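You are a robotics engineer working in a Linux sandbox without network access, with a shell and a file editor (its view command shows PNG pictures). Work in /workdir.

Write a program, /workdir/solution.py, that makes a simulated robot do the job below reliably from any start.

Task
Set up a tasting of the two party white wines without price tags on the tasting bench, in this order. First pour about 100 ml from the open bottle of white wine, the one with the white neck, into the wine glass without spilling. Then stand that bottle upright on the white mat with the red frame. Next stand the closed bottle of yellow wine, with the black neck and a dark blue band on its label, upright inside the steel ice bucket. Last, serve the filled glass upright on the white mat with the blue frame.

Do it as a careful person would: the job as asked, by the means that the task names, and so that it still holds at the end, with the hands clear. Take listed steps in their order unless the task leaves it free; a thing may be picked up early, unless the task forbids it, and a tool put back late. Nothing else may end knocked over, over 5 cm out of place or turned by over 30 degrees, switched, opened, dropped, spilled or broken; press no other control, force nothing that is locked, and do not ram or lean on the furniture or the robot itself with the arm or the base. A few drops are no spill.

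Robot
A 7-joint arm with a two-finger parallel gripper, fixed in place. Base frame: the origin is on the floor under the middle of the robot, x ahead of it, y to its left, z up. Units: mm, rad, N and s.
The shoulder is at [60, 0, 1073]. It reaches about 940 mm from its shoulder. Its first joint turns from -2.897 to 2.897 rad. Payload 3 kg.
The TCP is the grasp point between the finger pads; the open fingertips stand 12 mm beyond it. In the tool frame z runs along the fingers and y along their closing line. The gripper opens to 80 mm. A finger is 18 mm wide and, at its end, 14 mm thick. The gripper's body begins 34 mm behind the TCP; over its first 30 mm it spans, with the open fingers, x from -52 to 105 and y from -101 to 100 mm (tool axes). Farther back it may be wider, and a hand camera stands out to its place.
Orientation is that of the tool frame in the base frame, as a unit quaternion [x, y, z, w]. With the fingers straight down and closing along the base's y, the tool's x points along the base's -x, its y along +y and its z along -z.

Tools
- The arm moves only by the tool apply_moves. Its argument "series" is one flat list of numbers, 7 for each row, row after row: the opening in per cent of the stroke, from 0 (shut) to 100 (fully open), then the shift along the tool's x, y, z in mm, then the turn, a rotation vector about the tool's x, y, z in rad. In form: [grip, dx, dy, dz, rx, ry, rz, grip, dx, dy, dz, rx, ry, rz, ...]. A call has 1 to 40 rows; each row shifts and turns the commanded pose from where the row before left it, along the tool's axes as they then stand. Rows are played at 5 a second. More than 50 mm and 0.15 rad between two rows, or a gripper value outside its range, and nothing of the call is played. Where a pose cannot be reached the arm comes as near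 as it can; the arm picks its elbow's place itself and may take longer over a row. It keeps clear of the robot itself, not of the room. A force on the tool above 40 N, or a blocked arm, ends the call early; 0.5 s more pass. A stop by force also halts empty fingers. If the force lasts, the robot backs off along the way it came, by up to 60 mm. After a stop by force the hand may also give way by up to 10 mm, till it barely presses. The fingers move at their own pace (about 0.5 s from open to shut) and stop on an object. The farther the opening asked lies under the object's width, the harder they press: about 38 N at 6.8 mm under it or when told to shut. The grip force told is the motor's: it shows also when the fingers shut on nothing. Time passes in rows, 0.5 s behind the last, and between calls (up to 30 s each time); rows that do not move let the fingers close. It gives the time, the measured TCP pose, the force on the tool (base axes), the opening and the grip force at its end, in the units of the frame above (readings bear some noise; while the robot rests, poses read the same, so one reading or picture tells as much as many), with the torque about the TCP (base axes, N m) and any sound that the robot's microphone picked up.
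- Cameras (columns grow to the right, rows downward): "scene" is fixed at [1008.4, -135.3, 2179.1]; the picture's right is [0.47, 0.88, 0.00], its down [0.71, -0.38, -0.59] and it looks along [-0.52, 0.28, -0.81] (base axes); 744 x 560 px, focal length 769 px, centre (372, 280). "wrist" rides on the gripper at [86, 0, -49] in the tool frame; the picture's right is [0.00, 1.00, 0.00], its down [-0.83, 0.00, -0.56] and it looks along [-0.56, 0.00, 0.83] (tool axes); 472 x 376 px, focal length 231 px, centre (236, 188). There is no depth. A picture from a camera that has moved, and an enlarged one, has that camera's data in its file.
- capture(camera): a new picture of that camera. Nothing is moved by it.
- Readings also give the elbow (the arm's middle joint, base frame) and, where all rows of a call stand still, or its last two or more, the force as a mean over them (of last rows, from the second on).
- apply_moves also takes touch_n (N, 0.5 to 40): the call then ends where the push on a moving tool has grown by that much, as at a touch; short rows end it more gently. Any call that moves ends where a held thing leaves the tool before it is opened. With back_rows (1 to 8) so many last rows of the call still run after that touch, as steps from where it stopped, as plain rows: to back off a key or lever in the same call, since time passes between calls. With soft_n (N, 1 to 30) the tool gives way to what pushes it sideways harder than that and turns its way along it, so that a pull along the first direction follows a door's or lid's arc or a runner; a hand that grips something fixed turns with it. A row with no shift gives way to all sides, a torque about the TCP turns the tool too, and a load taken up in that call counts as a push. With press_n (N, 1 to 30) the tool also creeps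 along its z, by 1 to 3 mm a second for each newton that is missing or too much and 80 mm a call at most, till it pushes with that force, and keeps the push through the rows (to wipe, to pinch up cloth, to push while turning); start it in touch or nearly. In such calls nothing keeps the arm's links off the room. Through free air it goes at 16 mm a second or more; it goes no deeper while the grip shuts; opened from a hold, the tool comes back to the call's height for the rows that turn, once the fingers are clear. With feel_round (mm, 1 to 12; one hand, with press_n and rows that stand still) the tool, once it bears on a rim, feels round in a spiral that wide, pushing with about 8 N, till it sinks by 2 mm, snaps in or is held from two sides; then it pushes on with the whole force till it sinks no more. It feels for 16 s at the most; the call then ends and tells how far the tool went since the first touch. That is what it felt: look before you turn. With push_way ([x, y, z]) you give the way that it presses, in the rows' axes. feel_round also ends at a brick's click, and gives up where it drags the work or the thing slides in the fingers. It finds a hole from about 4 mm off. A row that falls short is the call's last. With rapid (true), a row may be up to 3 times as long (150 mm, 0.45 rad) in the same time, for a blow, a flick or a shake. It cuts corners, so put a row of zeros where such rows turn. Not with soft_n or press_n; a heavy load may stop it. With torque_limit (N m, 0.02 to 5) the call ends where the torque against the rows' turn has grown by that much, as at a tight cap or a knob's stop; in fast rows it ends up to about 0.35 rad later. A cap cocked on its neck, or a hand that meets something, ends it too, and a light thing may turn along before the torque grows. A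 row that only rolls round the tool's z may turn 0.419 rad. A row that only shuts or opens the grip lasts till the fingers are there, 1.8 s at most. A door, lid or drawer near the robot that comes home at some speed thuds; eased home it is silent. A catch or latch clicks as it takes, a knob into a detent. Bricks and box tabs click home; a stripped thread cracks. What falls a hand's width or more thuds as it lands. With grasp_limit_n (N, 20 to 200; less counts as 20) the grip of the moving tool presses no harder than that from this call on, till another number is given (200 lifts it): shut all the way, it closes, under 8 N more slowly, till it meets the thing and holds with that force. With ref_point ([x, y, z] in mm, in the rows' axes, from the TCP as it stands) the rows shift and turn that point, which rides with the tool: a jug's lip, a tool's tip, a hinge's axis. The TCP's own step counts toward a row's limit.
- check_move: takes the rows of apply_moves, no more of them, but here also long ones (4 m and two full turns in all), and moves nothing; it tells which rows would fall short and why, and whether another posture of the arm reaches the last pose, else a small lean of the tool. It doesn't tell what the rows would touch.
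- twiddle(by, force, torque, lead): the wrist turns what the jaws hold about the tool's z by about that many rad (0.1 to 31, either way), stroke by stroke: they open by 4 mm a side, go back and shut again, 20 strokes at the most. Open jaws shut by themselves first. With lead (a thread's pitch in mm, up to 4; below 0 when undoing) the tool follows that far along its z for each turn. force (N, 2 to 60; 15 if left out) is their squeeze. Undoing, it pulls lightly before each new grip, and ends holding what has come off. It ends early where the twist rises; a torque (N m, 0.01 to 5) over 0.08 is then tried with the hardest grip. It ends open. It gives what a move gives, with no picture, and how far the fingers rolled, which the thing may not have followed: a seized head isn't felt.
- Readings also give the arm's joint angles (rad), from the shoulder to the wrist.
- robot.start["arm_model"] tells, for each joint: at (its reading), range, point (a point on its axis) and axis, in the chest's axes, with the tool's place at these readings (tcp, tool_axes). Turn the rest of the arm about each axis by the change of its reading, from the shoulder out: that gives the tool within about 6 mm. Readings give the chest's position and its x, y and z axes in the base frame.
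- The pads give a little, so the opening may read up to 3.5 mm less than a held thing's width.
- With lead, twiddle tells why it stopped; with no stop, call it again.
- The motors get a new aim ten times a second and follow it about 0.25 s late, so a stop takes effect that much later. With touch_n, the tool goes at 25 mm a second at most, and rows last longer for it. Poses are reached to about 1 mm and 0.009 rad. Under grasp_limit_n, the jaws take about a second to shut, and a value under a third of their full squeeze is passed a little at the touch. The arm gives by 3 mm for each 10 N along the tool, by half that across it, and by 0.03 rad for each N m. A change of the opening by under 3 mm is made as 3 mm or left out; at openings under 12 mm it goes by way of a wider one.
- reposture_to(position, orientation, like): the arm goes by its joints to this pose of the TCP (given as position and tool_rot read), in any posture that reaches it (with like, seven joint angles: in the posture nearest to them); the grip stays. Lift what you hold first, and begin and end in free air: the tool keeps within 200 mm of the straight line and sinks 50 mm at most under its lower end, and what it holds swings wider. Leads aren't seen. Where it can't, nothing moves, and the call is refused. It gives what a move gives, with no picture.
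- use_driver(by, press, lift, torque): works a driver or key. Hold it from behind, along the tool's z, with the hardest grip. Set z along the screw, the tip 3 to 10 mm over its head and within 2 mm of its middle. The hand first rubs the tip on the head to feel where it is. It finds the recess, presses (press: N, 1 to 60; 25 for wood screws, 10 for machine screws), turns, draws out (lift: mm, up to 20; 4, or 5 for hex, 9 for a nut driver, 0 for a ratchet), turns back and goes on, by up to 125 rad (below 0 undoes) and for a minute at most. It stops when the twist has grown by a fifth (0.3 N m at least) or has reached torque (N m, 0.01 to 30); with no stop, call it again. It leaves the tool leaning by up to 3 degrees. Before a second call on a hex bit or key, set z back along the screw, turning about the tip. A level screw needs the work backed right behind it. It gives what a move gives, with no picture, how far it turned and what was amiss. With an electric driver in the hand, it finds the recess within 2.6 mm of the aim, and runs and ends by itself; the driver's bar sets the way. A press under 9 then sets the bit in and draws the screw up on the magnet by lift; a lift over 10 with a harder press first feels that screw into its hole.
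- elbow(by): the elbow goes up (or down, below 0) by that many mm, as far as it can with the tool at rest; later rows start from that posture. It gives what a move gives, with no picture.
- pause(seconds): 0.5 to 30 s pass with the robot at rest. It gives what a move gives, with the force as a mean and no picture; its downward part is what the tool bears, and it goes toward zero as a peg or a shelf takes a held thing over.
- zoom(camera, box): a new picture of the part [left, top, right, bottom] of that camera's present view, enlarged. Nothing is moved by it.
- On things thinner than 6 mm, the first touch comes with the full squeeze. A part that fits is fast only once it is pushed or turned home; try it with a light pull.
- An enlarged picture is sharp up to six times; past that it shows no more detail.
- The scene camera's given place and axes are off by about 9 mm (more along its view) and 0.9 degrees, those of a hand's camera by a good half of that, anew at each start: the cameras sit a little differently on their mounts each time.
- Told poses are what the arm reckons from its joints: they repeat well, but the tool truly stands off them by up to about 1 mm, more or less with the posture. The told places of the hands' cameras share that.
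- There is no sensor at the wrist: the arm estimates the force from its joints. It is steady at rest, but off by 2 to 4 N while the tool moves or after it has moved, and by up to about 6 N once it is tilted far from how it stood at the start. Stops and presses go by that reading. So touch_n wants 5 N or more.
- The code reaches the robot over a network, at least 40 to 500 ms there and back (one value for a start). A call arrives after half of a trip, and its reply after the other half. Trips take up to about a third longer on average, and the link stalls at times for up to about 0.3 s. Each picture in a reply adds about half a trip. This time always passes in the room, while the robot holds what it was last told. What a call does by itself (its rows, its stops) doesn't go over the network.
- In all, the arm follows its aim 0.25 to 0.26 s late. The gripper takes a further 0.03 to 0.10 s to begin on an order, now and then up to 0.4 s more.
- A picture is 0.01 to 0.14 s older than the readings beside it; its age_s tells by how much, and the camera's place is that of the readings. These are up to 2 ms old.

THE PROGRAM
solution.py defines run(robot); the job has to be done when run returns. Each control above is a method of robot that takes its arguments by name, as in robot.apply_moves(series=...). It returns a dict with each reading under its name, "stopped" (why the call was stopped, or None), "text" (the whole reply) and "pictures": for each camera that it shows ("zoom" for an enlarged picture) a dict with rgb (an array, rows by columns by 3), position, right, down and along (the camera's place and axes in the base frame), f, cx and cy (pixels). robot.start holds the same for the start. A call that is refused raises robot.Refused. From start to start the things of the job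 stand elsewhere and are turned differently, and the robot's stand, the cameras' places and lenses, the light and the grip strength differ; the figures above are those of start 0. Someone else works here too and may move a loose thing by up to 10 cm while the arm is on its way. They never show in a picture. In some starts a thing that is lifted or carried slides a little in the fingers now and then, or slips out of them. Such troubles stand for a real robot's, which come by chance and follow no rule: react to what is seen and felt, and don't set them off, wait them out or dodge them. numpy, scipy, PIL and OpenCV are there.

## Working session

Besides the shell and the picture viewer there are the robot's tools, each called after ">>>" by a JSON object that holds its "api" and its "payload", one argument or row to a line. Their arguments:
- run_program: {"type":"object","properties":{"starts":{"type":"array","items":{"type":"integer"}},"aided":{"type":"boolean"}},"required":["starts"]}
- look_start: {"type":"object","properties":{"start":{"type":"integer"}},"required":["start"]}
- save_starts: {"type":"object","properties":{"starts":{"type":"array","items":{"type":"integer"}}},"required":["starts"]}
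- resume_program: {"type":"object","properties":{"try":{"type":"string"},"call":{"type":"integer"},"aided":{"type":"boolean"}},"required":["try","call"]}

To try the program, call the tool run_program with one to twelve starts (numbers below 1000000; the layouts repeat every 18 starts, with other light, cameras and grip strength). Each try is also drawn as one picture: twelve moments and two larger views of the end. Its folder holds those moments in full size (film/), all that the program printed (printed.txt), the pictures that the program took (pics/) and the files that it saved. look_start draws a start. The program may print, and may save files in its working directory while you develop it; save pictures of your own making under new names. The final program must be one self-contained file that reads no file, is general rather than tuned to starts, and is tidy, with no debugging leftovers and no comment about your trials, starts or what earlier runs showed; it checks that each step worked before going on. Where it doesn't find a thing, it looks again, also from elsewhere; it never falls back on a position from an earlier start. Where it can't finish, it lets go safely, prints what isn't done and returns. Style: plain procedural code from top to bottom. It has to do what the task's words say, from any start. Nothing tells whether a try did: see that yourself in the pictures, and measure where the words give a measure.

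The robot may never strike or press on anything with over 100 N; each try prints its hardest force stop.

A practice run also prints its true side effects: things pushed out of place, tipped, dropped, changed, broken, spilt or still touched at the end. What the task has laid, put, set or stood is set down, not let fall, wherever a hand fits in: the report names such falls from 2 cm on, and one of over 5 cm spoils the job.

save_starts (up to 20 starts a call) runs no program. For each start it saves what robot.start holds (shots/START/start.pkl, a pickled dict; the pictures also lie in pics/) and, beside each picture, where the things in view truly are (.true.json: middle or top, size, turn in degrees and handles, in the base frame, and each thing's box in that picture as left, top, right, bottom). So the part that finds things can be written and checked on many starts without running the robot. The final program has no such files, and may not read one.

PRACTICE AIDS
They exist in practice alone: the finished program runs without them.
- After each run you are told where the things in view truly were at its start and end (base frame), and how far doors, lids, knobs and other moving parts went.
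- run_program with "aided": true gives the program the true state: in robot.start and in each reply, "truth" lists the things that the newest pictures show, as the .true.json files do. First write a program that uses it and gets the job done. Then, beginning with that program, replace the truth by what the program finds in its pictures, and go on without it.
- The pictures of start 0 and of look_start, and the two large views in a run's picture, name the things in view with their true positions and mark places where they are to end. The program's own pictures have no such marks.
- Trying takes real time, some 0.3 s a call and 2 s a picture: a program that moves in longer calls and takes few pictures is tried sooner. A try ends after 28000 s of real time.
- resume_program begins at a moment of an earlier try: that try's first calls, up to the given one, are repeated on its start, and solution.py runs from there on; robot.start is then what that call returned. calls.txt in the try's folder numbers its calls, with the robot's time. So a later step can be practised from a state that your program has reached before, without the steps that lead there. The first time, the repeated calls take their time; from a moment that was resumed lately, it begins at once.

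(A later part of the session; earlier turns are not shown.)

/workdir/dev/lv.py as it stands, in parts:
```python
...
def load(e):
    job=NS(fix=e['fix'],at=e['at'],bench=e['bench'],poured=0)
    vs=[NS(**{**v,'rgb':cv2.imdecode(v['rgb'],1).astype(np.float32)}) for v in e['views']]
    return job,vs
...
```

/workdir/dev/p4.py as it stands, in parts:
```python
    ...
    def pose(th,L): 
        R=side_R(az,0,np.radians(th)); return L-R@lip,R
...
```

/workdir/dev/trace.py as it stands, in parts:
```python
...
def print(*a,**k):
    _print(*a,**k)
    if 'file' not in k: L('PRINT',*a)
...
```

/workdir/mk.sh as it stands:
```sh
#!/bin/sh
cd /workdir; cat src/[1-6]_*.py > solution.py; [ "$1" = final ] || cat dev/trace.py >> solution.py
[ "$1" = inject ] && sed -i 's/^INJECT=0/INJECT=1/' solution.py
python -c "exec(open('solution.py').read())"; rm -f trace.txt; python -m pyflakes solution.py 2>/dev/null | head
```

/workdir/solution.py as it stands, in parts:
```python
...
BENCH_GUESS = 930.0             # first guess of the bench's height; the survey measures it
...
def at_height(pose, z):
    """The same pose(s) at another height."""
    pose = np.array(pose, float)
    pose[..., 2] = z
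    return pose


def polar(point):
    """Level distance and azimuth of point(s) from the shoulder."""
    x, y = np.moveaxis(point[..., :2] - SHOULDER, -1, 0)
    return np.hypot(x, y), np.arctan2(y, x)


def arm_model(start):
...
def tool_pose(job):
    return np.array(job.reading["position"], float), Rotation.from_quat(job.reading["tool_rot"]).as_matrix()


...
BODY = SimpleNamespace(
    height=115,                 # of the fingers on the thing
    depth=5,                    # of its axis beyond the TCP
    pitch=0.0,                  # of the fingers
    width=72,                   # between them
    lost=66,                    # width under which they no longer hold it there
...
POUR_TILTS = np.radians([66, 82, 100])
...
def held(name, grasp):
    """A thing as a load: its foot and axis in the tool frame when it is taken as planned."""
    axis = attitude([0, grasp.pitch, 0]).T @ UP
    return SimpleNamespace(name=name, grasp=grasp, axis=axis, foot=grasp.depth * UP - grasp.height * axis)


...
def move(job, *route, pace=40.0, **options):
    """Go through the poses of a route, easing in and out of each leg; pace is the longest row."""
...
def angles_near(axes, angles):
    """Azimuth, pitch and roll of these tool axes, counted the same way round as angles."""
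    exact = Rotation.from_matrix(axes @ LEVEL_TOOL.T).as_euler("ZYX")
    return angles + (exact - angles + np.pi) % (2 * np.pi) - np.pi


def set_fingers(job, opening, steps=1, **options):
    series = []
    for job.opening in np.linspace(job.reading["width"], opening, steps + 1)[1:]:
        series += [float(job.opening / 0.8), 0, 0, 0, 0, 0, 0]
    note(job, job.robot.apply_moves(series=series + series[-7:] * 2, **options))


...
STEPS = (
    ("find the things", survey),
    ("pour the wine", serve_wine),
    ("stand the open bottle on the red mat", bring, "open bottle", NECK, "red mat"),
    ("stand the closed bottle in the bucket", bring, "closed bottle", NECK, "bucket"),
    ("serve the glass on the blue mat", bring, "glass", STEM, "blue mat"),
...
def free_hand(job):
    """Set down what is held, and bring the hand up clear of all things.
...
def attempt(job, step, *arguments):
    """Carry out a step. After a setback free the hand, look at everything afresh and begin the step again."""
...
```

```bash
cd /workdir && cat > dev/resume_tail.py <<'EOF'

# ======== dev: resume in the state after a slip off the open bottle's body
import pickle as _pk
def run(robot):
    now=robot.start
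    S=125 if now['position'][1]>650 else 133
    first=_pk.load(open('/workdir/shots/%d/start.pkl'%S,'rb'))
    class R:
        start=first; Refused=robot.Refused
        def __getattr__(s,k):
            f=getattr(robot,k)
            def g(**kw):
                r=f(**kw)
                if 'position' in r and _N[0]<9:
                    _N[0]+=1; print(k,r['position'],r['wrist_force'],r['width'],r['stopped'],[(t['centre'],t.get('tilt')) for t in r.get('truth',[]) if t['name']=='white wine bottle' and t['size'][2]<294.5])
                return r
            return g
    _N=[0]; rob=R()
    job = SimpleNamespace(
        robot=rob, reading=now, arm=arm_model(first), pose=None, opening=0.0, load=held('open bottle',BODY),
        eye=np.array(first["pictures"]["scene"]["position"]), fix={"wrist": np.zeros(6), "scene": np.zeros(6)},
        bench=BENCH_GUESS, at={}, spots=[1], settled=[], doubted=[], poured=0.0, tilt=POUR_TILTS[0], empty=None)
    place,axes=tool_pose(job)
    job.pose=np.concatenate([place,angles_near(axes,np.array([polar(place)[1],0,0]))]); job.pose[4:]=0
    job.at={'open bottle':np.append(place[:2],930.),'closed bottle':np.array([1e3,0,930.]),'glass':np.array([1e3,0,930.])}
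    free_hand(job); job.spots=[]
    for done, (_, step, *arguments) in enumerate(STEPS):
        attempt(job, step, *arguments)
    print('done',job.poured)
EOF
./mk.sh final; cp solution.py dev/final_v3.py; cat dev/resume_tail.py >> solution.py; python -c "
import pickle; d=pickle.load(open('shots/125/start.pkl','rb')); print(d.keys())"
```

```text
dict_keys(['stopped', 'text', 'time_s', 'position', 'tool_rot', 'wrist_force', 'ft_torque', 'width', 'grip_force', 'joint angles', 'elbow', 'chest position', 'chest axes', 'pictures', 'arm_model'])
```

>>> {"api": "resume_program", "payload": {
  "try": "028_start125",
  "call": 54,
  "aided": true
}}

```text
start 125: the program crashed; ended at 55 s after 1 calls; force stops 0; side effects: house white is still touched; picture: runs/043_start125/film.png
truly, at the start (base frame, mm): white wine bottle middle [176.0, 715.0, 1076.0], turned -177.0 degrees; wine glass middle [147.0, 533.0, 1032.0], turned -51.0 degrees; beer mat middle [299.0, 670.0, 931.0], turned -43.0 degrees; white wine bottle middle [339.0, 218.0, 1078.0], turned -96.0 degrees; ice bucket top [491.0, 372.0, 934.0], turned 135.0 degrees; beer mat middle [215.0, 393.0, 931.0], turned -89.0 degrees
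truly, at the end (base frame, mm): white wine bottle middle [176.0, 717.0, 1229.0], turned -175.0 degrees; wine glass middle [147.0, 533.0, 1032.0], turned -51.0 degrees; beer mat middle [299.0, 670.0, 931.0], turned -43.0 degrees; white wine bottle middle [339.0, 218.0, 1078.0], turned -96.0 degrees; ice bucket top [491.0, 372.0, 934.0], turned 135.0 degrees; beer mat middle [215.0, 393.0, 931.0], turned -89.0 degrees; screw cap middle [208.0, 810.0, 939.0], turned 135.0 degrees; marker pen middle [293.0, 839.0, 939.0], turned 160.0 degrees; ink pad middle [432.0, 615.0, 938.0], turned 135.0 degrees
apply_moves [173.8, 716.3, 1275.8] [1.9, -2.5, -14.8] 71.7 None [([176.0, 717.0, 1229.0], 0)]
Traceback (most recent call last):
  File "solution.py", line 1307, in run
    free_hand(job); job.spots=[]
    ~~~~~~~~~^^^^^
  File "solution.py", line 1243, in free_hand
    park(job)
    ~~~~^^^^^
  File "solution.py", line 1078, in park
    put(job, spot=min(spots, key=lambda spot: plan_place(job, joints(job), job.pose, job.load, spot).cost))
                  ~~~^^^^^^^^^^^^^^^^^^^^^^^^^^^^^^^^^^^^^^^^^^^^^^^^^^^^^^^^^^^^^^^^^^^^^^^^^^^^^^^^^^^^^
  File "solution.py", line 1078, in <lambda>
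    put(job, spot=min(spots, key=lambda spot: plan_place(job, joints(job), job.pose, job.load, spot).cost))
                                              ~~~~~~~~~~^^^^^^^^^^^^^^^^^^^^^^^^^^^^^^^^^^^^^^^^^^^^
  File "solution.py", line 767, in plan_place
    azimuths, heights = carry_options(job, pose, load, spot)
                        ~~~~~~~~~~~~~^^^^^^^^^^^^^^^^^^^^^^^
  File "solution.py", line 716, in carry_options
    azimuths = polar(goal)[1] + OFFSETS
               ~~~~~^^^^^^
  File "solution.py", line 101, in polar
    x, y = np.moveaxis(point[..., :2] - SHOULDER, -1, 0)
                       ~~~~~^^^^^^^^^
TypeError: 'int' object is not subscriptable
```

>>> {"api": "resume_program", "payload": {
  "try": "028_start133",
  "call": 56,
  "aided": true
}}

```text
start 133: the program crashed; ended at 54 s after 1 calls; force stops 0; side effects: house white is still touched; picture: runs/044_start133/film.png
truly, at the start (base frame, mm): white wine bottle middle [73.0, 573.0, 1076.0], turned 7.0 degrees; wine glass middle [425.0, 435.0, 1032.0], turned 47.0 degrees; beer mat middle [214.0, 643.0, 931.0], turned 18.0 degrees; white wine bottle middle [397.0, 167.0, 1078.0], turned 141.0 degrees; ice bucket top [532.0, 330.0, 934.0], turned 135.0 degrees; beer mat middle [315.0, 390.0, 931.0], turned -63.0 degrees
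truly, at the end (base frame, mm): white wine bottle middle [70.0, 575.0, 1237.0], turned 6.0 degrees; wine glass middle [425.0, 435.0, 1032.0], turned 47.0 degrees; beer mat middle [214.0, 643.0, 931.0], turned 18.0 degrees; white wine bottle middle [397.0, 167.0, 1078.0], turned 141.0 degrees; ice bucket top [532.0, 330.0, 934.0], turned 135.0 degrees; beer mat middle [315.0, 390.0, 931.0], turned -63.0 degrees; screw cap middle [250.0, 769.0, 939.0], turned 135.0 degrees
apply_moves [68.2, 574.9, 1275.6] [-1.4, 3.1, -11.6] 69.5 None [([70.0, 575.0, 1237.0], 2)]
Traceback (most recent call last):
  File "solution.py", line 1307, in run
    free_hand(job); job.spots=[]
    ~~~~~~~~~^^^^^
  File "solution.py", line 1243, in free_hand
    park(job)
    ~~~~^^^^^
  File "solution.py", line 1078, in park
    put(job, spot=min(spots, key=lambda spot: plan_place(job, joints(job), job.pose, job.load, spot).cost))
                  ~~~^^^^^^^^^^^^^^^^^^^^^^^^^^^^^^^^^^^^^^^^^^^^^^^^^^^^^^^^^^^^^^^^^^^^^^^^^^^^^^^^^^^^^
  File "solution.py", line 1078, in <lambda>
    put(job, spot=min(spots, key=lambda spot: plan_place(job, joints(job), job.pose, job.load, spot).cost))
                                              ~~~~~~~~~~^^^^^^^^^^^^^^^^^^^^^^^^^^^^^^^^^^^^^^^^^^^^
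  File "solution.py", line 767, in plan_place
    azimuths, heights = carry_options(job, pose, load, spot)
                        ~~~~~~~~~~~~~^^^^^^^^^^^^^^^^^^^^^^^
  File "solution.py", line 716, in carry_options
    azimuths = polar(goal)[1] + OFFSETS
               ~~~~~^^^^^^
  File "solution.py", line 101, in polar
    x, y = np.moveaxis(point[..., :2] - SHOULDER, -1, 0)
                       ~~~~~^^^^^^^^^
TypeError: 'int' object is not subscriptable
```

```bash
cd /workdir && python - <<'EOF'
s=open('dev/resume_tail.py').read()
s=s.replace("spots=[1]","spots=[]").replace("free_hand(job); job.spots=[]","""job.load=None; set_fingers(job,74.); move(job,at_height(job.pose,1150 if S==125 else 1178),pace=25); set_fingers(job,0.)
    if S==133: move(job,at_height(job.pose,1200),pace=25)
    job.load=held('open bottle',BODY); _N[0]=-3
    free_hand(job)""")
open('dev/resume_tail.py','w').write(s)
EOF
./mk.sh final; cat dev/resume_tail.py >> solution.py; tail -14 solution.py
```

```text
    job = SimpleNamespace(
        robot=rob, reading=now, arm=arm_model(first), pose=None, opening=0.0, load=held('open bottle',BODY),
        eye=np.array(first["pictures"]["scene"]["position"]), fix={"wrist": np.zeros(6), "scene": np.zeros(6)},
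        bench=BENCH_GUESS, at={}, spots=[], settled=[], doubted=[], poured=0.0, tilt=POUR_TILTS[0], empty=None)
    place,axes=tool_pose(job)
    job.pose=np.concatenate([place,angles_near(axes,np.array([polar(place)[1],0,0]))]); job.pose[4:]=0
    job.at={'open bottle':np.append(place[:2],930.),'closed bottle':np.array([1e3,0,930.]),'glass':np.array([1e3,0,930.])}
    job.load=None; set_fingers(job,74.); move(job,at_height(job.pose,1150 if S==125 else 1178),pace=25); set_fingers(job,0.)
    if S==133: move(job,at_height(job.pose,1200),pace=25)
    job.load=held('open bottle',BODY); _N[0]=-3
    free_hand(job)
    for done, (_, step, *arguments) in enumerate(STEPS):
        attempt(job, step, *arguments)
    print('done',job.poured)
```

>>> {"api": "resume_program", "payload": {
  "try": "028_start125",
  "call": 53,
  "aided": true
}}

```text
start 125: the program ran to its end; ended at 460 s after 369 calls; force stops 0; side effects: none; picture: runs/045_start125/film.png
truly, at the start (base frame, mm): white wine bottle middle [176.0, 715.0, 1076.0], turned -177.0 degrees; wine glass middle [147.0, 533.0, 1032.0], turned -51.0 degrees; beer mat middle [299.0, 670.0, 931.0], turned -43.0 degrees; white wine bottle middle [339.0, 218.0, 1078.0], turned -96.0 degrees; ice bucket top [491.0, 372.0, 934.0], turned 135.0 degrees; beer mat middle [215.0, 393.0, 931.0], turned -89.0 degrees
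truly, at the end (base frame, mm): white wine bottle middle [298.0, 672.0, 1078.0], turned 174.0 degrees; wine glass middle [217.0, 395.0, 1034.0], turned -76.0 degrees; beer mat middle [299.0, 670.0, 931.0], turned -43.0 degrees; white wine bottle middle [495.0, 374.0, 1082.0], turned -68.0 degrees; beer mat middle [215.0, 393.0, 931.0], turned -89.0 degrees
truly, parts that move: ice bucket handle turns from 93 (shut) to -93 (open) degrees: 93 at the start, 93 to 93 on the way, 93 at the end; kitchen scale tare button slides from 0 (shut) to 2 (open) mm: -0 at the start, -0 to -0 on the way, -0 at the end
apply_moves [174.3, 715.3, 1044.6] [1.0, -3.0, -2.3] 74.1 None [([176.0, 715.0, 1076.0], 0)]
apply_moves [173.4, 715.6, 1150.1] [1.0, -2.4, -1.2] 74.1 None [([176.0, 715.0, 1076.0], 0)]
apply_moves [174.1, 714.7, 1154.1] [1.1, -2.8, 2.7] 46.2 None [([176.0, 715.0, 1076.0], 0)]
apply_moves [174.3, 714.4, 1154.2] [1.2, -2.7, -3.8] 79.9 None [([176.0, 715.0, 1076.0], 0)]
apply_moves [173.3, 716.9, 1156.7] [1.1, -3.1, -2.0] 79.9 None [([176.0, 715.0, 1076.0], 0)]
apply_moves [90.4, 697.7, 1156.1] [1.6, -4.0, -2.5] 79.9 None [([176.0, 715.0, 1076.0], 0)]
apply_moves [90.5, 697.4, 1329.7] [1.5, -3.0, -2.9] 79.9 None [([176.0, 715.0, 1076.0], 0)]
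apply_moves [367.5, 478.3, 1439.8] [0.1, -3.6, -3.3] 79.9 None [([176.0, 715.0, 1076.0], 0)]
reposture_to [332.4, 469.5, 1417.9] [0.9, -2.9, -0.9] 79.9 None [([176.0, 715.0, 1076.0], 0)]
reposture_to [233.7, 475.6, 1385.3] [1.0, -1.5, -1.9] 79.9 None [([176.0, 715.0, 1076.0], 0)]
reposture_to [84.9, 469.6, 1390.0] [-0.5, -0.3, -2.3] 79.9 None [([176.0, 715.0, 1076.0], 0)]
reposture_to [145.7, 432.0, 1391.5] [0.6, -1.5, -0.8] 79.9 None [([176.0, 715.0, 1076.0], 0)]
reposture_to [198.5, 386.2, 1390.2] [0.3, -0.4, -0.4] 79.9 None [([176.0, 715.0, 1076.0], 0)]
reposture_to [268.1, 388.4, 1391.3] [-0.5, -0.6, -2.3] 79.9 None [([176.0, 715.0, 1076.0], 0)]
reposture_to [339.5, 377.7, 1389.9] [0.0, -1.1, -1.3] 79.9 None [([176.0, 715.0, 1076.0], 0)]
done 99.4
```

>>> {"api": "resume_program", "payload": {
  "try": "028_start133",
  "call": 55,
  "aided": true
}}

```text
start 133: the program ran to its end; ended at 492 s after 364 calls; force stops 0; side effects: none; picture: runs/046_start133/film.png
truly, at the start (base frame, mm): white wine bottle middle [73.0, 573.0, 1076.0], turned 7.0 degrees; wine glass middle [425.0, 435.0, 1032.0], turned 47.0 degrees; beer mat middle [214.0, 643.0, 931.0], turned 18.0 degrees; white wine bottle middle [397.0, 167.0, 1078.0], turned 141.0 degrees; ice bucket top [532.0, 330.0, 934.0], turned 135.0 degrees; beer mat middle [315.0, 390.0, 931.0], turned -63.0 degrees
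truly, at the end (base frame, mm): white wine bottle middle [217.0, 643.0, 1078.0], turned 1.0 degrees; wine glass middle [315.0, 390.0, 1034.0], turned 23.0 degrees; beer mat middle [214.0, 643.0, 931.0], turned 18.0 degrees; white wine bottle middle [534.0, 332.0, 1082.0], turned 180.0 degrees; beer mat middle [315.0, 390.0, 931.0], turned -64.0 degrees
truly, parts that move: ice bucket handle turns from 93 (shut) to -93 (open) degrees: 93 at the start, 93 to 93 on the way, 93 at the end
apply_moves [68.3, 574.6, 1044.7] [-1.0, 0.9, -1.4] 74.2 None [([73.0, 574.0, 1076.0], 0)]
apply_moves [67.3, 573.1, 1178.1] [-0.5, 0.5, -3.8] 74.2 None [([73.0, 574.0, 1076.0], 0)]
apply_moves [67.3, 573.5, 1178.2] [-0.5, 1.1, -4.0] 28.8 None [([73.0, 574.0, 1076.0], 0)]
apply_moves [67.9, 573.2, 1199.2] [0.8, 2.6, -12.0] 28.8 None [([73.0, 574.0, 1097.0], 0)]
pause [67.4, 573.1, 1199.6] [0.5, 2.5, -11.9] 28.8 None [([72.0, 574.0, 1098.0], 0)]
apply_moves [67.7, 574.0, 1178.6] [-2.4, 1.3, -9.0] 28.8 stopped in row 20: the force on the tool changed by as much as was asked; the commanded pose now lies on the row's line, as far along as the tool got [([73.0, 575.0, 1077.0], 0)]
apply_moves [68.3, 573.2, 1178.5] [-2.4, 1.0, -0.5] 63.7 None [([73.0, 576.0, 1076.0], 0)]
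apply_moves [67.6, 574.1, 1178.7] [-1.9, 0.6, -0.7] 63.7 None [([73.0, 576.0, 1076.0], 0)]
apply_moves [-17.1, 564.9, 1178.6] [1.5, -0.2, -0.7] 63.7 None [([73.0, 576.0, 1076.0], 0)]
apply_moves [-18.0, 564.0, 1329.9] [0.9, 3.1, -1.2] 63.7 None [([73.0, 576.0, 1076.0], 0)]
apply_moves [367.5, 477.8, 1440.7] [-3.0, 0.8, -1.2] 63.7 None [([73.0, 576.0, 1076.0], 0)]
reposture_to [332.0, 468.8, 1419.3] [-1.1, -0.8, -1.6] 63.7 None [([73.0, 576.0, 1076.0], 0)]
reposture_to [234.0, 476.7, 1385.6] [1.5, -0.4, -0.7] 63.7 None [([73.0, 576.0, 1076.0], 0)]
reposture_to [84.8, 469.3, 1390.3] [1.0, -1.2, -1.4] 63.7 None [([73.0, 576.0, 1076.0], 0)]
reposture_to [145.6, 420.8, 1393.0] [0.3, -1.9, -1.5] 63.7 None [([73.0, 576.0, 1076.0], 0)]
reposture_to [196.1, 363.2, 1390.1] [-2.1, -0.5, -0.9] 63.7 None [([73.0, 576.0, 1076.0], 0)]
Setback: the open bottle slid in the fingers.
Setback: the open bottle slid in the fingers.
done 103.8
```

```bash
cd /workdir && ./mk.sh final; cmp solution.py dev/final_v3.py && echo same
```

```text
same
```

>>> {"api": "run_program", "payload": {
  "starts": [134,136,137,138,139,140,141,142,143,144,145,146]
}}

```text
start 134: the program ran to its end; ended at 454 s after 454 calls; force stops 0; side effects: none; picture: runs/047_start134/film.png
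truly, at the start (base frame, mm): white wine bottle middle [47.0, 518.0, 1076.0], turned 153.0 degrees; wine glass middle [143.0, 595.0, 1032.0], turned 122.0 degrees; beer mat middle [274.0, 682.0, 931.0], turned -87.0 degrees; white wine bottle middle [308.0, 233.0, 1078.0], turned 131.0 degrees; ice bucket top [501.0, 362.0, 934.0], turned 135.0 degrees; beer mat middle [199.0, 375.0, 931.0], turned -48.0 degrees
truly, at the end (base frame, mm): white wine bottle middle [271.0, 685.0, 1078.0], turned 124.0 degrees; wine glass middle [197.0, 375.0, 1034.0], turned 79.0 degrees; beer mat middle [274.0, 682.0, 931.0], turned -87.0 degrees; white wine bottle middle [501.0, 363.0, 1082.0], turned 150.0 degrees; beer mat middle [199.0, 375.0, 931.0], turned -48.0 degrees
truly, parts that move: ice bucket handle turns from 93 (shut) to -93 (open) degrees: 93 at the start, 93 to 93 on the way, 93 at the end; kitchen scale tare button slides from 0 (shut) to 2 (open) mm: -0 at the start, -0 to -0 on the way, -0 at the end
Setback: things keep moving.
Done: about 97 ml poured, both bottles and the glass in their places.

start 136: the program ran to its end; ended at 344 s after 278 calls; force stops 0; side effects: none; picture: runs/047_start136/film.png
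truly, at the start (base frame, mm): white wine bottle middle [192.0, 542.0, 1076.0], turned -5.0 degrees; wine glass middle [410.0, 556.0, 1032.0], turned 39.0 degrees; beer mat middle [273.0, 648.0, 931.0], turned -131.0 degrees; white wine bottle middle [602.0, 141.0, 1078.0], turned 88.0 degrees; beer mat middle [391.0, 401.0, 931.0], turned 137.0 degrees
truly, at the end (base frame, mm): white wine bottle middle [271.0, 647.0, 1078.0], turned 6.0 degrees; wine glass middle [391.0, 402.0, 1034.0], turned 54.0 degrees; beer mat middle [273.0, 648.0, 931.0], turned -131.0 degrees; white wine bottle middle [635.0, 397.0, 1082.0], turned 108.0 degrees; beer mat middle [391.0, 401.0, 931.0], turned 137.0 degrees
truly, parts that move: ice bucket handle turns from 93 (shut) to -93 (open) degrees: 93 at the start, 93 to 93 on the way, 93 at the end; kitchen scale tare button slides from 0 (shut) to 2 (open) mm: -0 at the start, -0 to -0 on the way, -0 at the end
Done: about 99 ml poured, both bottles and the glass in their places.

start 137: the program ran to its end; ended at 294 s after 276 calls; force stops 0; side effects: none; picture: runs/047_start137/film.png
truly, at the start (base frame, mm): white wine bottle middle [604.0, 240.0, 1076.0], turned 114.0 degrees; wine glass middle [508.0, 131.0, 1032.0], turned 169.0 degrees; beer mat middle [705.0, 310.0, 931.0], turned -85.0 degrees; white wine bottle middle [496.0, -295.0, 1078.0], turned -14.0 degrees; beer mat middle [560.0, -49.0, 931.0], turned 75.0 degrees
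truly, at the end (base frame, mm): white wine bottle middle [705.0, 313.0, 1078.0], turned 138.0 degrees; wine glass middle [560.0, -47.0, 1034.0], turned 155.0 degrees; beer mat middle [705.0, 310.0, 931.0], turned -85.0 degrees; white wine bottle middle [755.0, -196.0, 1082.0], turned 20.0 degrees; beer mat middle [560.0, -49.0, 931.0], turned 75.0 degrees
truly, parts that move: ice bucket handle turns from 93 (shut) to -93 (open) degrees: 93 at the start, 93 to 93 on the way, 93 at the end; kitchen scale tare button slides from 0 (shut) to 2 (open) mm: -0 at the start, -0 to -0 on the way, -0 at the end
Done: about 99 ml poured, both bottles and the glass in their places.

start 138: the program ran to its end; ended at 372 s after 308 calls; force stops 0; side effects: none; picture: runs/047_start138/film.png
truly, at the start (base frame, mm): white wine bottle middle [124.0, 539.0, 1076.0], turned -63.0 degrees; wine glass middle [223.0, 440.0, 1032.0], turned 14.0 degrees; beer mat middle [254.0, 682.0, 931.0], turned 73.0 degrees; white wine bottle middle [507.0, 103.0, 1078.0], turned -147.0 degrees; ice bucket top [588.0, 378.0, 934.0], turned 48.0 degrees; beer mat middle [293.0, 349.0, 931.0], turned -59.0 degrees
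truly, at the end (base frame, mm): white wine bottle middle [253.0, 682.0, 1078.0], turned -50.0 degrees; wine glass middle [292.0, 350.0, 1034.0], turned -6.0 degrees; beer mat middle [254.0, 682.0, 931.0], turned 73.0 degrees; white wine bottle middle [589.0, 376.0, 1082.0], turned -109.0 degrees; beer mat middle [293.0, 349.0, 931.0], turned -59.0 degrees
truly, parts that move: ice bucket handle turns from 93 (shut) to -93 (open) degrees: 93 at the start, 93 to 93 on the way, 93 at the end; kitchen scale tare button slides from 0 (shut) to 2 (open) mm: -0 at the start, -0 to -0 on the way, -0 at the end
Setback: the closed bottle slid in the fingers.
Done: about 99 ml poured, both bottles and the glass in their places.

start 139: the program ran to its end; ended at 478 s after 298 calls; force stops 0; side effects: none; picture: runs/047_start139/film.png
truly, at the start (base frame, mm): white wine bottle middle [81.0, 571.0, 1076.0], turned 25.0 degrees; wine glass middle [426.0, 493.0, 1032.0], turned -75.0 degrees; beer mat middle [352.0, 636.0, 931.0], turned 51.0 degrees; white wine bottle middle [607.0, 91.0, 1078.0], turned -8.0 degrees; ice bucket top [573.0, 319.0, 934.0], turned 135.0 degrees; beer mat middle [378.0, 280.0, 931.0], turned -41.0 degrees
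truly, at the end (base frame, mm): white wine bottle middle [352.0, 638.0, 1078.0], turned 25.0 degrees; wine glass middle [380.0, 281.0, 1034.0], turned -148.0 degrees; beer mat middle [352.0, 636.0, 931.0], turned 51.0 degrees; white wine bottle middle [581.0, 320.0, 1082.0], turned -8.0 degrees; beer mat middle [378.0, 280.0, 931.0], turned -41.0 degrees
truly, parts that move: ice bucket handle turns from 93 (shut) to -93 (open) degrees: 93 at the start, 93 to 93 on the way, 93 at the end; kitchen scale tare button slides from 0 (shut) to 2 (open) mm: -0 at the start, -0 to -0 on the way, -0 at the end
Setback: no room to handle the glass.
Done: about 104 ml poured, both bottles and the glass in their places.

start 140: the program ran to its end; ended at 463 s after 421 calls; force stops 0; side effects: none; picture: runs/047_start140/film.png
truly, at the start (base frame, mm): white wine bottle middle [115.0, 593.0, 1076.0], turned 80.0 degrees; wine glass middle [188.0, 482.0, 1032.0], turned -15.0 degrees; beer mat middle [296.0, 716.0, 931.0], turned -154.0 degrees; white wine bottle middle [563.0, 194.0, 1078.0], turned -97.0 degrees; ice bucket top [610.0, 426.0, 934.0], turned 135.0 degrees; beer mat middle [401.0, 486.0, 931.0], turned 120.0 degrees
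truly, at the end (base frame, mm): white wine bottle middle [298.0, 713.0, 1078.0], turned 49.0 degrees; wine glass middle [401.0, 484.0, 1034.0], turned 2.0 degrees; beer mat middle [296.0, 716.0, 931.0], turned -154.0 degrees; white wine bottle middle [608.0, 425.0, 1082.0], turned -73.0 degrees; beer mat middle [401.0, 486.0, 931.0], turned 120.0 degrees
truly, parts that move: ice bucket handle turns from 93 (shut) to -93 (open) degrees: 93 at the start, 93 to 93 on the way, 93 at the end; kitchen scale tare button slides from 0 (shut) to 2 (open) mm: -0 at the start, -0 to -0 on the way, -0 at the end
Setback: the open bottle slid in the fingers.
Setback: the closed bottle slid in the fingers.
Done: about 102 ml poured, both bottles and the glass in their places.

start 141: the program ran to its end; ended at 329 s after 262 calls; force stops 0; side effects: none; picture: runs/047_start141/film.png
truly, at the start (base frame, mm): white wine bottle middle [154.0, 560.0, 1076.0], turned 0.0 degrees; wine glass middle [252.0, 477.0, 1032.0], turned -3.0 degrees; beer mat middle [308.0, 607.0, 931.0], turned -40.0 degrees; white wine bottle middle [442.0, 179.0, 1078.0], turned -39.0 degrees; beer mat middle [320.0, 336.0, 931.0], turned 145.0 degrees
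truly, at the end (base frame, mm): white wine bottle middle [308.0, 607.0, 1078.0], turned -21.0 degrees; wine glass middle [321.0, 335.0, 1034.0], turned -32.0 degrees; beer mat middle [308.0, 607.0, 931.0], turned -40.0 degrees; white wine bottle middle [630.0, 387.0, 1082.0], turned 7.0 degrees; beer mat middle [320.0, 336.0, 931.0], turned 145.0 degrees
truly, parts that move: ice bucket handle turns from 93 (shut) to -93 (open) degrees: 93 at the start, 93 to 93 on the way, 93 at the end; kitchen scale tare button slides from 0 (shut) to 2 (open) mm: -0 at the start, -0 to -0 on the way, -0 at the end
Done: about 97 ml poured, both bottles and the glass in their places.

start 142: the program ran to its end; ended at 288 s after 284 calls; force stops 0; side effects: none; picture: runs/047_start142/film.png
truly, at the start (base frame, mm): white wine bottle middle [112.0, 608.0, 1076.0], turned -93.0 degrees; wine glass middle [246.0, 512.0, 1032.0], turned -35.0 degrees; beer mat middle [250.0, 720.0, 931.0], turned -30.0 degrees; white wine bottle middle [494.0, 242.0, 1078.0], turned 116.0 degrees; ice bucket top [602.0, 403.0, 934.0], turned 125.0 degrees; beer mat middle [356.0, 296.0, 931.0], turned 33.0 degrees
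truly, at the end (base frame, mm): white wine bottle middle [251.0, 719.0, 1078.0], turned -93.0 degrees; wine glass middle [356.0, 296.0, 1034.0], turned -91.0 degrees; beer mat middle [250.0, 720.0, 931.0], turned -30.0 degrees; white wine bottle middle [612.0, 398.0, 1082.0], turned 131.0 degrees; beer mat middle [356.0, 296.0, 931.0], turned 33.0 degrees
truly, parts that move: ice bucket handle turns from 93 (shut) to -93 (open) degrees: 93 at the start, 93 to 93 on the way, 93 at the end; kitchen scale tare button slides from 0 (shut) to 2 (open) mm: -0 at the start, -0 to -0 on the way, -0 at the end
Done: about 97 ml poured, both bottles and the glass in their places.

start 143: the program ran to its end; ended at 380 s after 352 calls; force stops 0; side effects: none; picture: runs/047_start143/film.png
truly, at the start (base frame, mm): white wine bottle middle [176.0, 715.0, 1076.0], turned -177.0 degrees; wine glass middle [147.0, 533.0, 1032.0], turned -51.0 degrees; beer mat middle [299.0, 670.0, 931.0], turned -43.0 degrees; white wine bottle middle [339.0, 218.0, 1078.0], turned -96.0 degrees; ice bucket top [491.0, 372.0, 934.0], turned 135.0 degrees; beer mat middle [215.0, 393.0, 931.0], turned -89.0 degrees; ice bucket handle middle [537.0, 416.0, 1097.0], turned to 93.0 degrees (shut 93.0, open -93.0); ice bucket middle [491.0, 372.0, 1025.0], turned 135.0 degrees
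truly, at the end (base frame, mm): white wine bottle middle [301.0, 668.0, 1078.0], turned 168.0 degrees; wine glass middle [217.0, 394.0, 1034.0], turned -78.0 degrees; beer mat middle [299.0, 670.0, 931.0], turned -43.0 degrees; white wine bottle middle [495.0, 374.0, 1082.0], turned -71.0 degrees; beer mat middle [215.0, 393.0, 931.0], turned -89.0 degrees
truly, parts that move: ice bucket handle turns from 93 (shut) to -93 (open) degrees: 93 at the start, 93 to 93 on the way, 93 at the end
Done: about 95 ml poured, both bottles and the glass in their places.

start 144: the program ran to its end; ended at 365 s after 329 calls; force stops 0; side effects: none; picture: runs/047_start144/film.png
truly, at the start (base frame, mm): white wine bottle middle [187.0, 559.0, 1076.0], turned 136.0 degrees; wine glass middle [385.0, 479.0, 1032.0], turned -102.0 degrees; beer mat middle [295.0, 374.0, 931.0], turned 57.0 degrees; white wine bottle middle [576.0, 80.0, 1078.0], turned -80.0 degrees; beer mat middle [426.0, 245.0, 931.0], turned -83.0 degrees
truly, at the end (base frame, mm): white wine bottle middle [293.0, 375.0, 1078.0], turned 104.0 degrees; wine glass middle [428.0, 246.0, 1034.0], turned -94.0 degrees; beer mat middle [295.0, 374.0, 931.0], turned 57.0 degrees; white wine bottle middle [646.0, 306.0, 1082.0], turned -32.0 degrees; beer mat middle [426.0, 245.0, 931.0], turned -83.0 degrees
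truly, parts that move: ice bucket handle turns from 93 (shut) to -93 (open) degrees: 93 at the start, 93 to 93 on the way, 93 at the end; kitchen scale tare button slides from 0 (shut) to 2 (open) mm: -0 at the start, -0 to -0 on the way, -0 at the end
Done: about 95 ml poured, both bottles and the glass in their places.

start 145: the program ran to its end; ended at 277 s after 261 calls; force stops 0; side effects: none; picture: runs/047_start145/film.png
truly, at the start (base frame, mm): white wine bottle middle [84.0, 521.0, 1076.0], turned 136.0 degrees; wine glass middle [329.0, 356.0, 1032.0], turned -169.0 degrees; beer mat middle [327.0, 602.0, 931.0], turned 15.0 degrees; white wine bottle middle [617.0, 62.0, 1078.0], turned -71.0 degrees; ice bucket top [615.0, 334.0, 934.0], turned 126.0 degrees; beer mat middle [467.0, 448.0, 931.0], turned 146.0 degrees
truly, at the end (base frame, mm): white wine bottle middle [327.0, 602.0, 1078.0], turned 160.0 degrees; wine glass middle [467.0, 446.0, 1034.0], turned -130.0 degrees; beer mat middle [327.0, 602.0, 931.0], turned 15.0 degrees; white wine bottle middle [622.0, 334.0, 1082.0], turned -30.0 degrees; beer mat middle [467.0, 448.0, 931.0], turned 146.0 degrees; ice bucket handle middle [667.0, 370.0, 1097.0], turned to 93.0 degrees (shut 93.0, open -93.0)
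truly, parts that move: ice bucket handle turns from 93 (shut) to -93 (open) degrees: 93 at the start, 93 to 93 on the way, 93 at the end; kitchen scale tare button slides from 0 (shut) to 2 (open) mm: -0 at the start, -0 to -0 on the way, -0 at the end
Done: about 99 ml poured, both bottles and the glass in their places.

start 146: the program ran to its end; ended at 424 s after 439 calls; force stops 0; side effects: none; picture: runs/047_start146/film.png
truly, at the start (base frame, mm): white wine bottle middle [132.0, 622.0, 1076.0], turned -115.0 degrees; wine glass middle [277.0, 600.0, 1032.0], turned -26.0 degrees; beer mat middle [350.0, 735.0, 931.0], turned 43.0 degrees; white wine bottle middle [451.0, 191.0, 1078.0], turned -165.0 degrees; beer mat middle [287.0, 335.0, 931.0], turned 127.0 degrees
truly, at the end (base frame, mm): white wine bottle middle [352.0, 738.0, 1078.0], turned -130.0 degrees; wine glass middle [289.0, 334.0, 1034.0], turned -85.0 degrees; beer mat middle [350.0, 735.0, 931.0], turned 43.0 degrees; white wine bottle middle [523.0, 387.0, 1082.0], turned -136.0 degrees; beer mat middle [287.0, 335.0, 931.0], turned 127.0 degrees
truly, parts that move: ice bucket handle turns from 93 (shut) to -93 (open) degrees: 93 at the start, 93 to 93 on the way, 93 at the end; kitchen scale tare button slides from 0 (shut) to 2 (open) mm: -0 at the start, -0 to -0 on the way, -0 at the end
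Setback: the closed bottle is not where it was.
Done: about 99 ml poured, both bottles and the glass in their places.
```

```bash
cd /workdir; python dev/lv3.py 047_start134:143,595,274,682,199,375 047_start136:410,556,273,648,391,401 047_start137:508,131,705,310,560,-49 047_start138:223,440,254,682,293,349 047_start139:426,493,352,636,378,280 047_start140:188,482,296,716,401,486 047_start141:252,477,308,607,320,336 047_start142:246,512,250,720,356,296 047_start143:147,533,299,670,215,393 047_start144:385,479,295,374,426,245 047_start145:329,356,327,602,467,448 047_start146:277,600,350,735,287,335; cat dev/lv3.py
```

```text
047_start138 10 0.07 314_zoom.json [ 0.9 -1.3  0. ] 0.28
047_start137 9 0.11 279_zoom.json [-1.3  1.3 -0. ] 0.25
047_start136 10 0.11 283_zoom.json [-2.2 -0.3  0.2] 0.34
047_start134 12 0.11 463_zoom.json [ 1.6  0.4 -0.1] 0.53
047_start139 11 0.11 308_zoom.json [ 1.8  3.4 -0.2] 0.37
047_start142 10 0.1 285_zoom.json [ 0.8  1.7 -0.1] 0.29
047_start140 12 0.11 433_zoom.json [ 0.5 -0.5  0.2] 0.35
047_start141 11 0.12 265_zoom.json [0.8 2.3 0.1] 0.36
047_start143 12 0.11 360_zoom.json [ 0.5 -0.1 -0.2] 0.48
047_start144 12 0.09 294_zoom.json [1.  1.7 0.1] 0.33
047_start145 12 0.07 263_zoom.json [ 0.7 -1.5  0. ] 0.3
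"""levels from the pics/ of final-build runs, calibrated: lv3.py run:gx,gy,rx,ry,bx,by ..."""
import sys,json,glob,cv2,numpy as np
from types import SimpleNamespace as NS
from multiprocessing import Pool
exec(open('solution.py').read())
def view(p):
    j=json.load(open(p)); 
    return NS(p=p,camera=None,rgb=cv2.imread(p[:-4]+'png')[...,::-1].astype(np.float32),origin=np.array(j['position']),axes=np.column_stack([j['right'],j['down'],j['along']]),f=j['f'],centre=np.array([j['cx'],j['cy']])-.5,balls=np.array([[0,0,0,1.]]),owners=np.array(['robot']))
def one(arg):
    run,xy=arg.split(':'); g=np.array([*map(float,xy.split(','))]).reshape(3,2); g=np.column_stack([g,[930.]*3])
    eye=np.array(json.load(open(f'runs/{run}/pics/000_scene.json'))['position'])
    job=NS(fix={'wrist':np.zeros(6),'scene':np.zeros(6)},at={},bench=930.,poured=0)
    Z=sorted(glob.glob(f'runs/{run}/pics/*_zoom.json')); S=[]
    for p in Z[:12]:
        v=view(p); v.camera='scene' if np.linalg.norm(v.origin-eye)<1 else 'wrist'
        for name,m in zip(MATS,g[1:]):
            sc,foot,yaw=find_mat(job,[v],name,m,40)
            if sc>GOOD_MAT: S.append((v,name,foot,yaw))
    err=calibrate(job,S); job.at={}
    res=[]
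    for p in Z:
        j=json.load(open(p)); o=np.array(j['position']); foot=np.append(g[0,:2],job.bench)
        if not (o[2]<1110 and np.linalg.norm(o[:2]-foot[:2])<190 and (foot-o)[:2]@np.array(j['along'])[:2]/np.linalg.norm((foot-o)[:2])/np.linalg.norm(j['along'][:2])>.97): continue
        v=view(p); v.camera='wrist'
        for span,step,tol in ((6,2,1.5),(3,.5,.5)):
            feet=grid(foot,span,step)
            t,s=match(job,[v],'glass',feet,tol); sc=t/np.maximum(s,.7); foot=peak(feet,sc)
        res.append((sc.max(),p,v,foot))
    sc,p,v,foot=max(res,key=lambda r:r[0])
    o,_=frame(job,v); a=np.arctan2(*(o-foot)[1::-1])
    h,r=np.array(SHAPES['glass']['profile']).T
    z=np.arange(160,100,-.2); ang=np.linspace(-1.25,1.25,330)
    P=foot+z[:,None,None]*UP+(np.interp(z,h,r)-1.2)[:,None,None]*heading(a+ang)[None]
    im=np.clip(sample(v.rgb,project(job,v,P)[0])*1.5,0,255).astype(np.uint8).copy()
    for k in range(105,160,5):
        y=int((160-k)/.2); cv2.line(im,(0,y),(25,y),(255,255,0)); cv2.line(im,(160,y),(170,y),(255,255,0)); cv2.putText(im,str(k),(28,y+4),0,.4,(255,255,0))
    cv2.putText(im,run,(120,15),0,.5,(0,255,255)); print(run,len(S),round(err,2),p[-13:],(foot-g[0]).round(1),sc.round(2),flush=True)
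    return im
if __name__=='__main__':
    ims=Pool(4).map(one,sys.argv[1:])
    while len(ims)%4: ims.append(ims[0]*0)
    cv2.imwrite('pics/a.png',np.vstack([np.hstack(ims[i:i+4]) for i in range(0,len(ims),4)])[...,::-1])
```

View /workdir/pics/a.png

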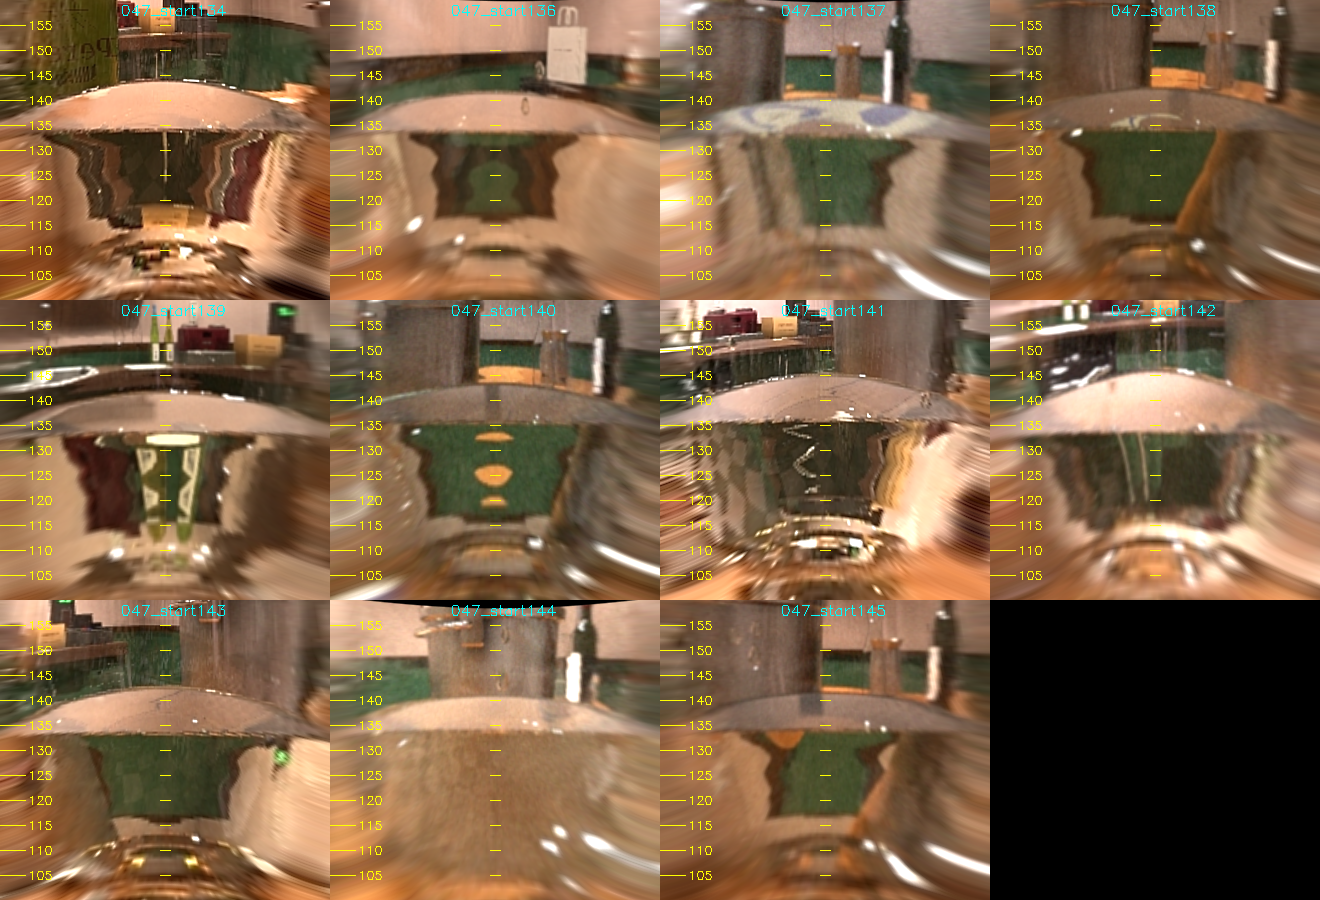

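```bash
cd /workdir && python dev/lv3.py 047_start146:277,600,350,735,287,335; ls runs/047_start146 runs/047_start146/pics | head -20; ls runs/047_start146/pics | wc -l; cut -d' ' -f4 runs/047_start134/calls.txt | uniq -c | awk '{printf "%s%s ",$1,substr($2,1,1)}'; echo
```

```text
runs/047_start146:
calls.txt
film
film.png
pics
printed.txt
solution.py

runs/047_start146/pics:
000_scene.json
000_scene.png
000_wrist.json
000_wrist.png
001_wrist.json
001_wrist.png
002_scene.json
002_scene.png
003_zoom.json
003_zoom.png
004_zoom.json
558
2c 2z 1a 1e 3r 1c 2z 2r 1c 2z 2r 1c 2z 1c 10z 1r 2a 10z 1a 10z 4a 1z 1a 5z 1a 5z 1a 4z 1a 1z 1a 5p 1z 1a 4p 1z 1a 4p 1z 1a 4p 1z 1a 4p 1z 1a 4p 1z 1a 4p 1z 1a 4p 1z 1a 1p 1z 1p 1z 1p 1z 1p 1z 1p 2z 1a 1p 1z 2a 5z 1a 4z 1a 6z 1a 1p 6a 1r 1a 2z 2r 1a 7z 1a 7z 4a 1z 1a 5z 1a 5z 1a 5z 1a 5z 1a 5z 1a 5z 2a 4z 1a 4z 1a 4z 1a 4z 1a 4z 1a 1p 6a 1r 1a 2z 1r 2z 1r 2z 1r 2z 1a 2z 2r 2z 1r 2z 2r 1a 7z 1a 7z 4a 1z 1a 5z 1a 5z 1a 5z 1a 5z 1a 5z 1a 1p 6a 2r 4z 1r 2a 5z 1a 5z 4a 1z 1a 4z 1a 3z 1a 4z 1a 1p 6a 2r 4z 1r 2a 4z 1a 4z 4a 1z 1a 3z 1a 2z 1a 3z 1a 1p 6a 2r 4z Traceback (most recent call last):
  File "/workdir/dev/lv3.py", line 42, in <module>
    cv2.imwrite('pics/a.png',np.vstack([np.hstack(ims[i:i+4]) for i in range(0,len(ims),4)])[...,::-1])
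                             ~~~~~~~~~^^^^^^^^^^^^^^^^^^^^^^^^^^^^^^^^^^^^^^^^^^^^^^^^^^^^^^
    return _nx.concatenate(arrs, 0, dtype=dtype, casting=casting)
           ~~~~~~~~~~~~~~~^^^^^^^^^^^^^^^^^^^^^^^^^^^^^^^^^^^^^^^
ValueError: need at least one array to concatenate
```

View /workdir/runs/047_start139/film.png

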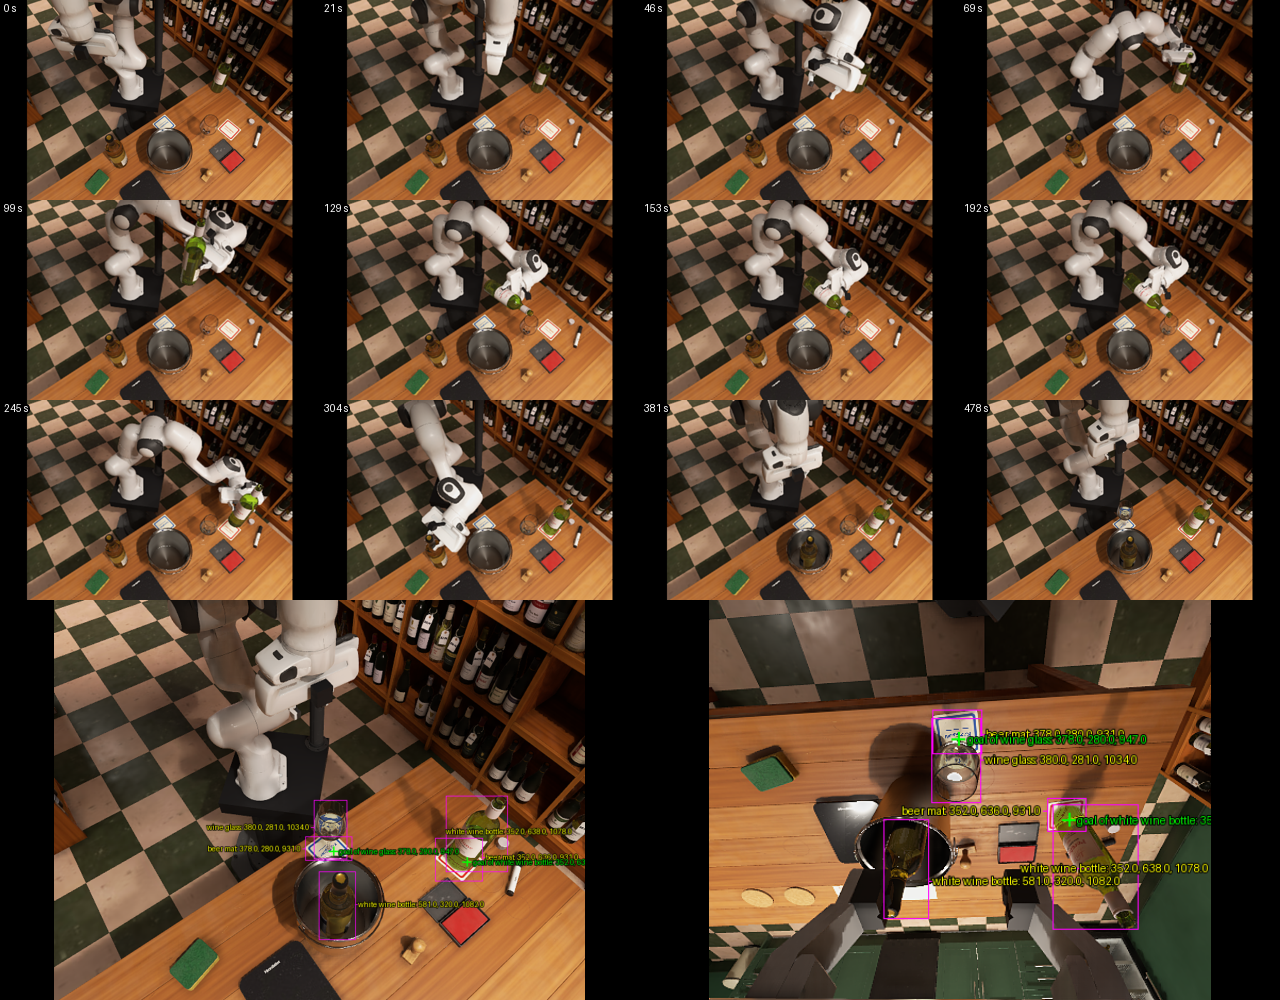

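```bash
cd /workdir && cut -d' ' -f4 runs/047_start146/calls.txt | uniq -c | awk '{printf "%s%s ",$1,substr($2,1,1)}'; echo; sed -i 's/for p in Z\[:12\]:/for p in Z[:int(__import__("os").environ.get("NZ",12))]:/' dev/lv3.py; NZ=22 python dev/lv3.py 047_start146:277,600,350,735,287,335
```

```text
2c 2z 1a 1c 2z 2r 1c 2z 2r 1c 2z 1r 1c 2z 2r 1c 2z 3r 1c 2z 3r 1c 2z 1c 10z 3r 1a 7z 1a 9z 4a 1z 1a 15z 1a 8z 1a 4z 1a 1z 1a 4p 1z 1a 4p 1z 1a 4p 1z 1a 4p 1z 1a 4p 1z 1a 4p 1z 1a 4p 1z 1a 4p 1z 1p 1z 1p 1z 1p 2z 1a 1p 1z 2a 3z 1a 19z 2a 25z 1a 25z 1a 8z 1a 1p 6a 2r 2z 1r 2z 1r 2z 1r 2z 1r 2z 1r 2z 1r 2z 2r 1a 8z 1a 12z 4a 1z 1a 6z 1a 5z 1a 5z 1a 1p 6a 2r 4z 2r 1a 5z 1a 5z 4a 1z 1a 3z 1a 3z 1a 4z 1a 1p 1a 1p 6a 2r 4z 1r 2a 3z 1a 8z 4a 1z 1a 2z 1a 2z 1a 3z 1a 1p 6a 2r 4z 
047_start146 12 0.12 448_zoom.json [ 1.1 -0.7 -0.1] 0.25
```

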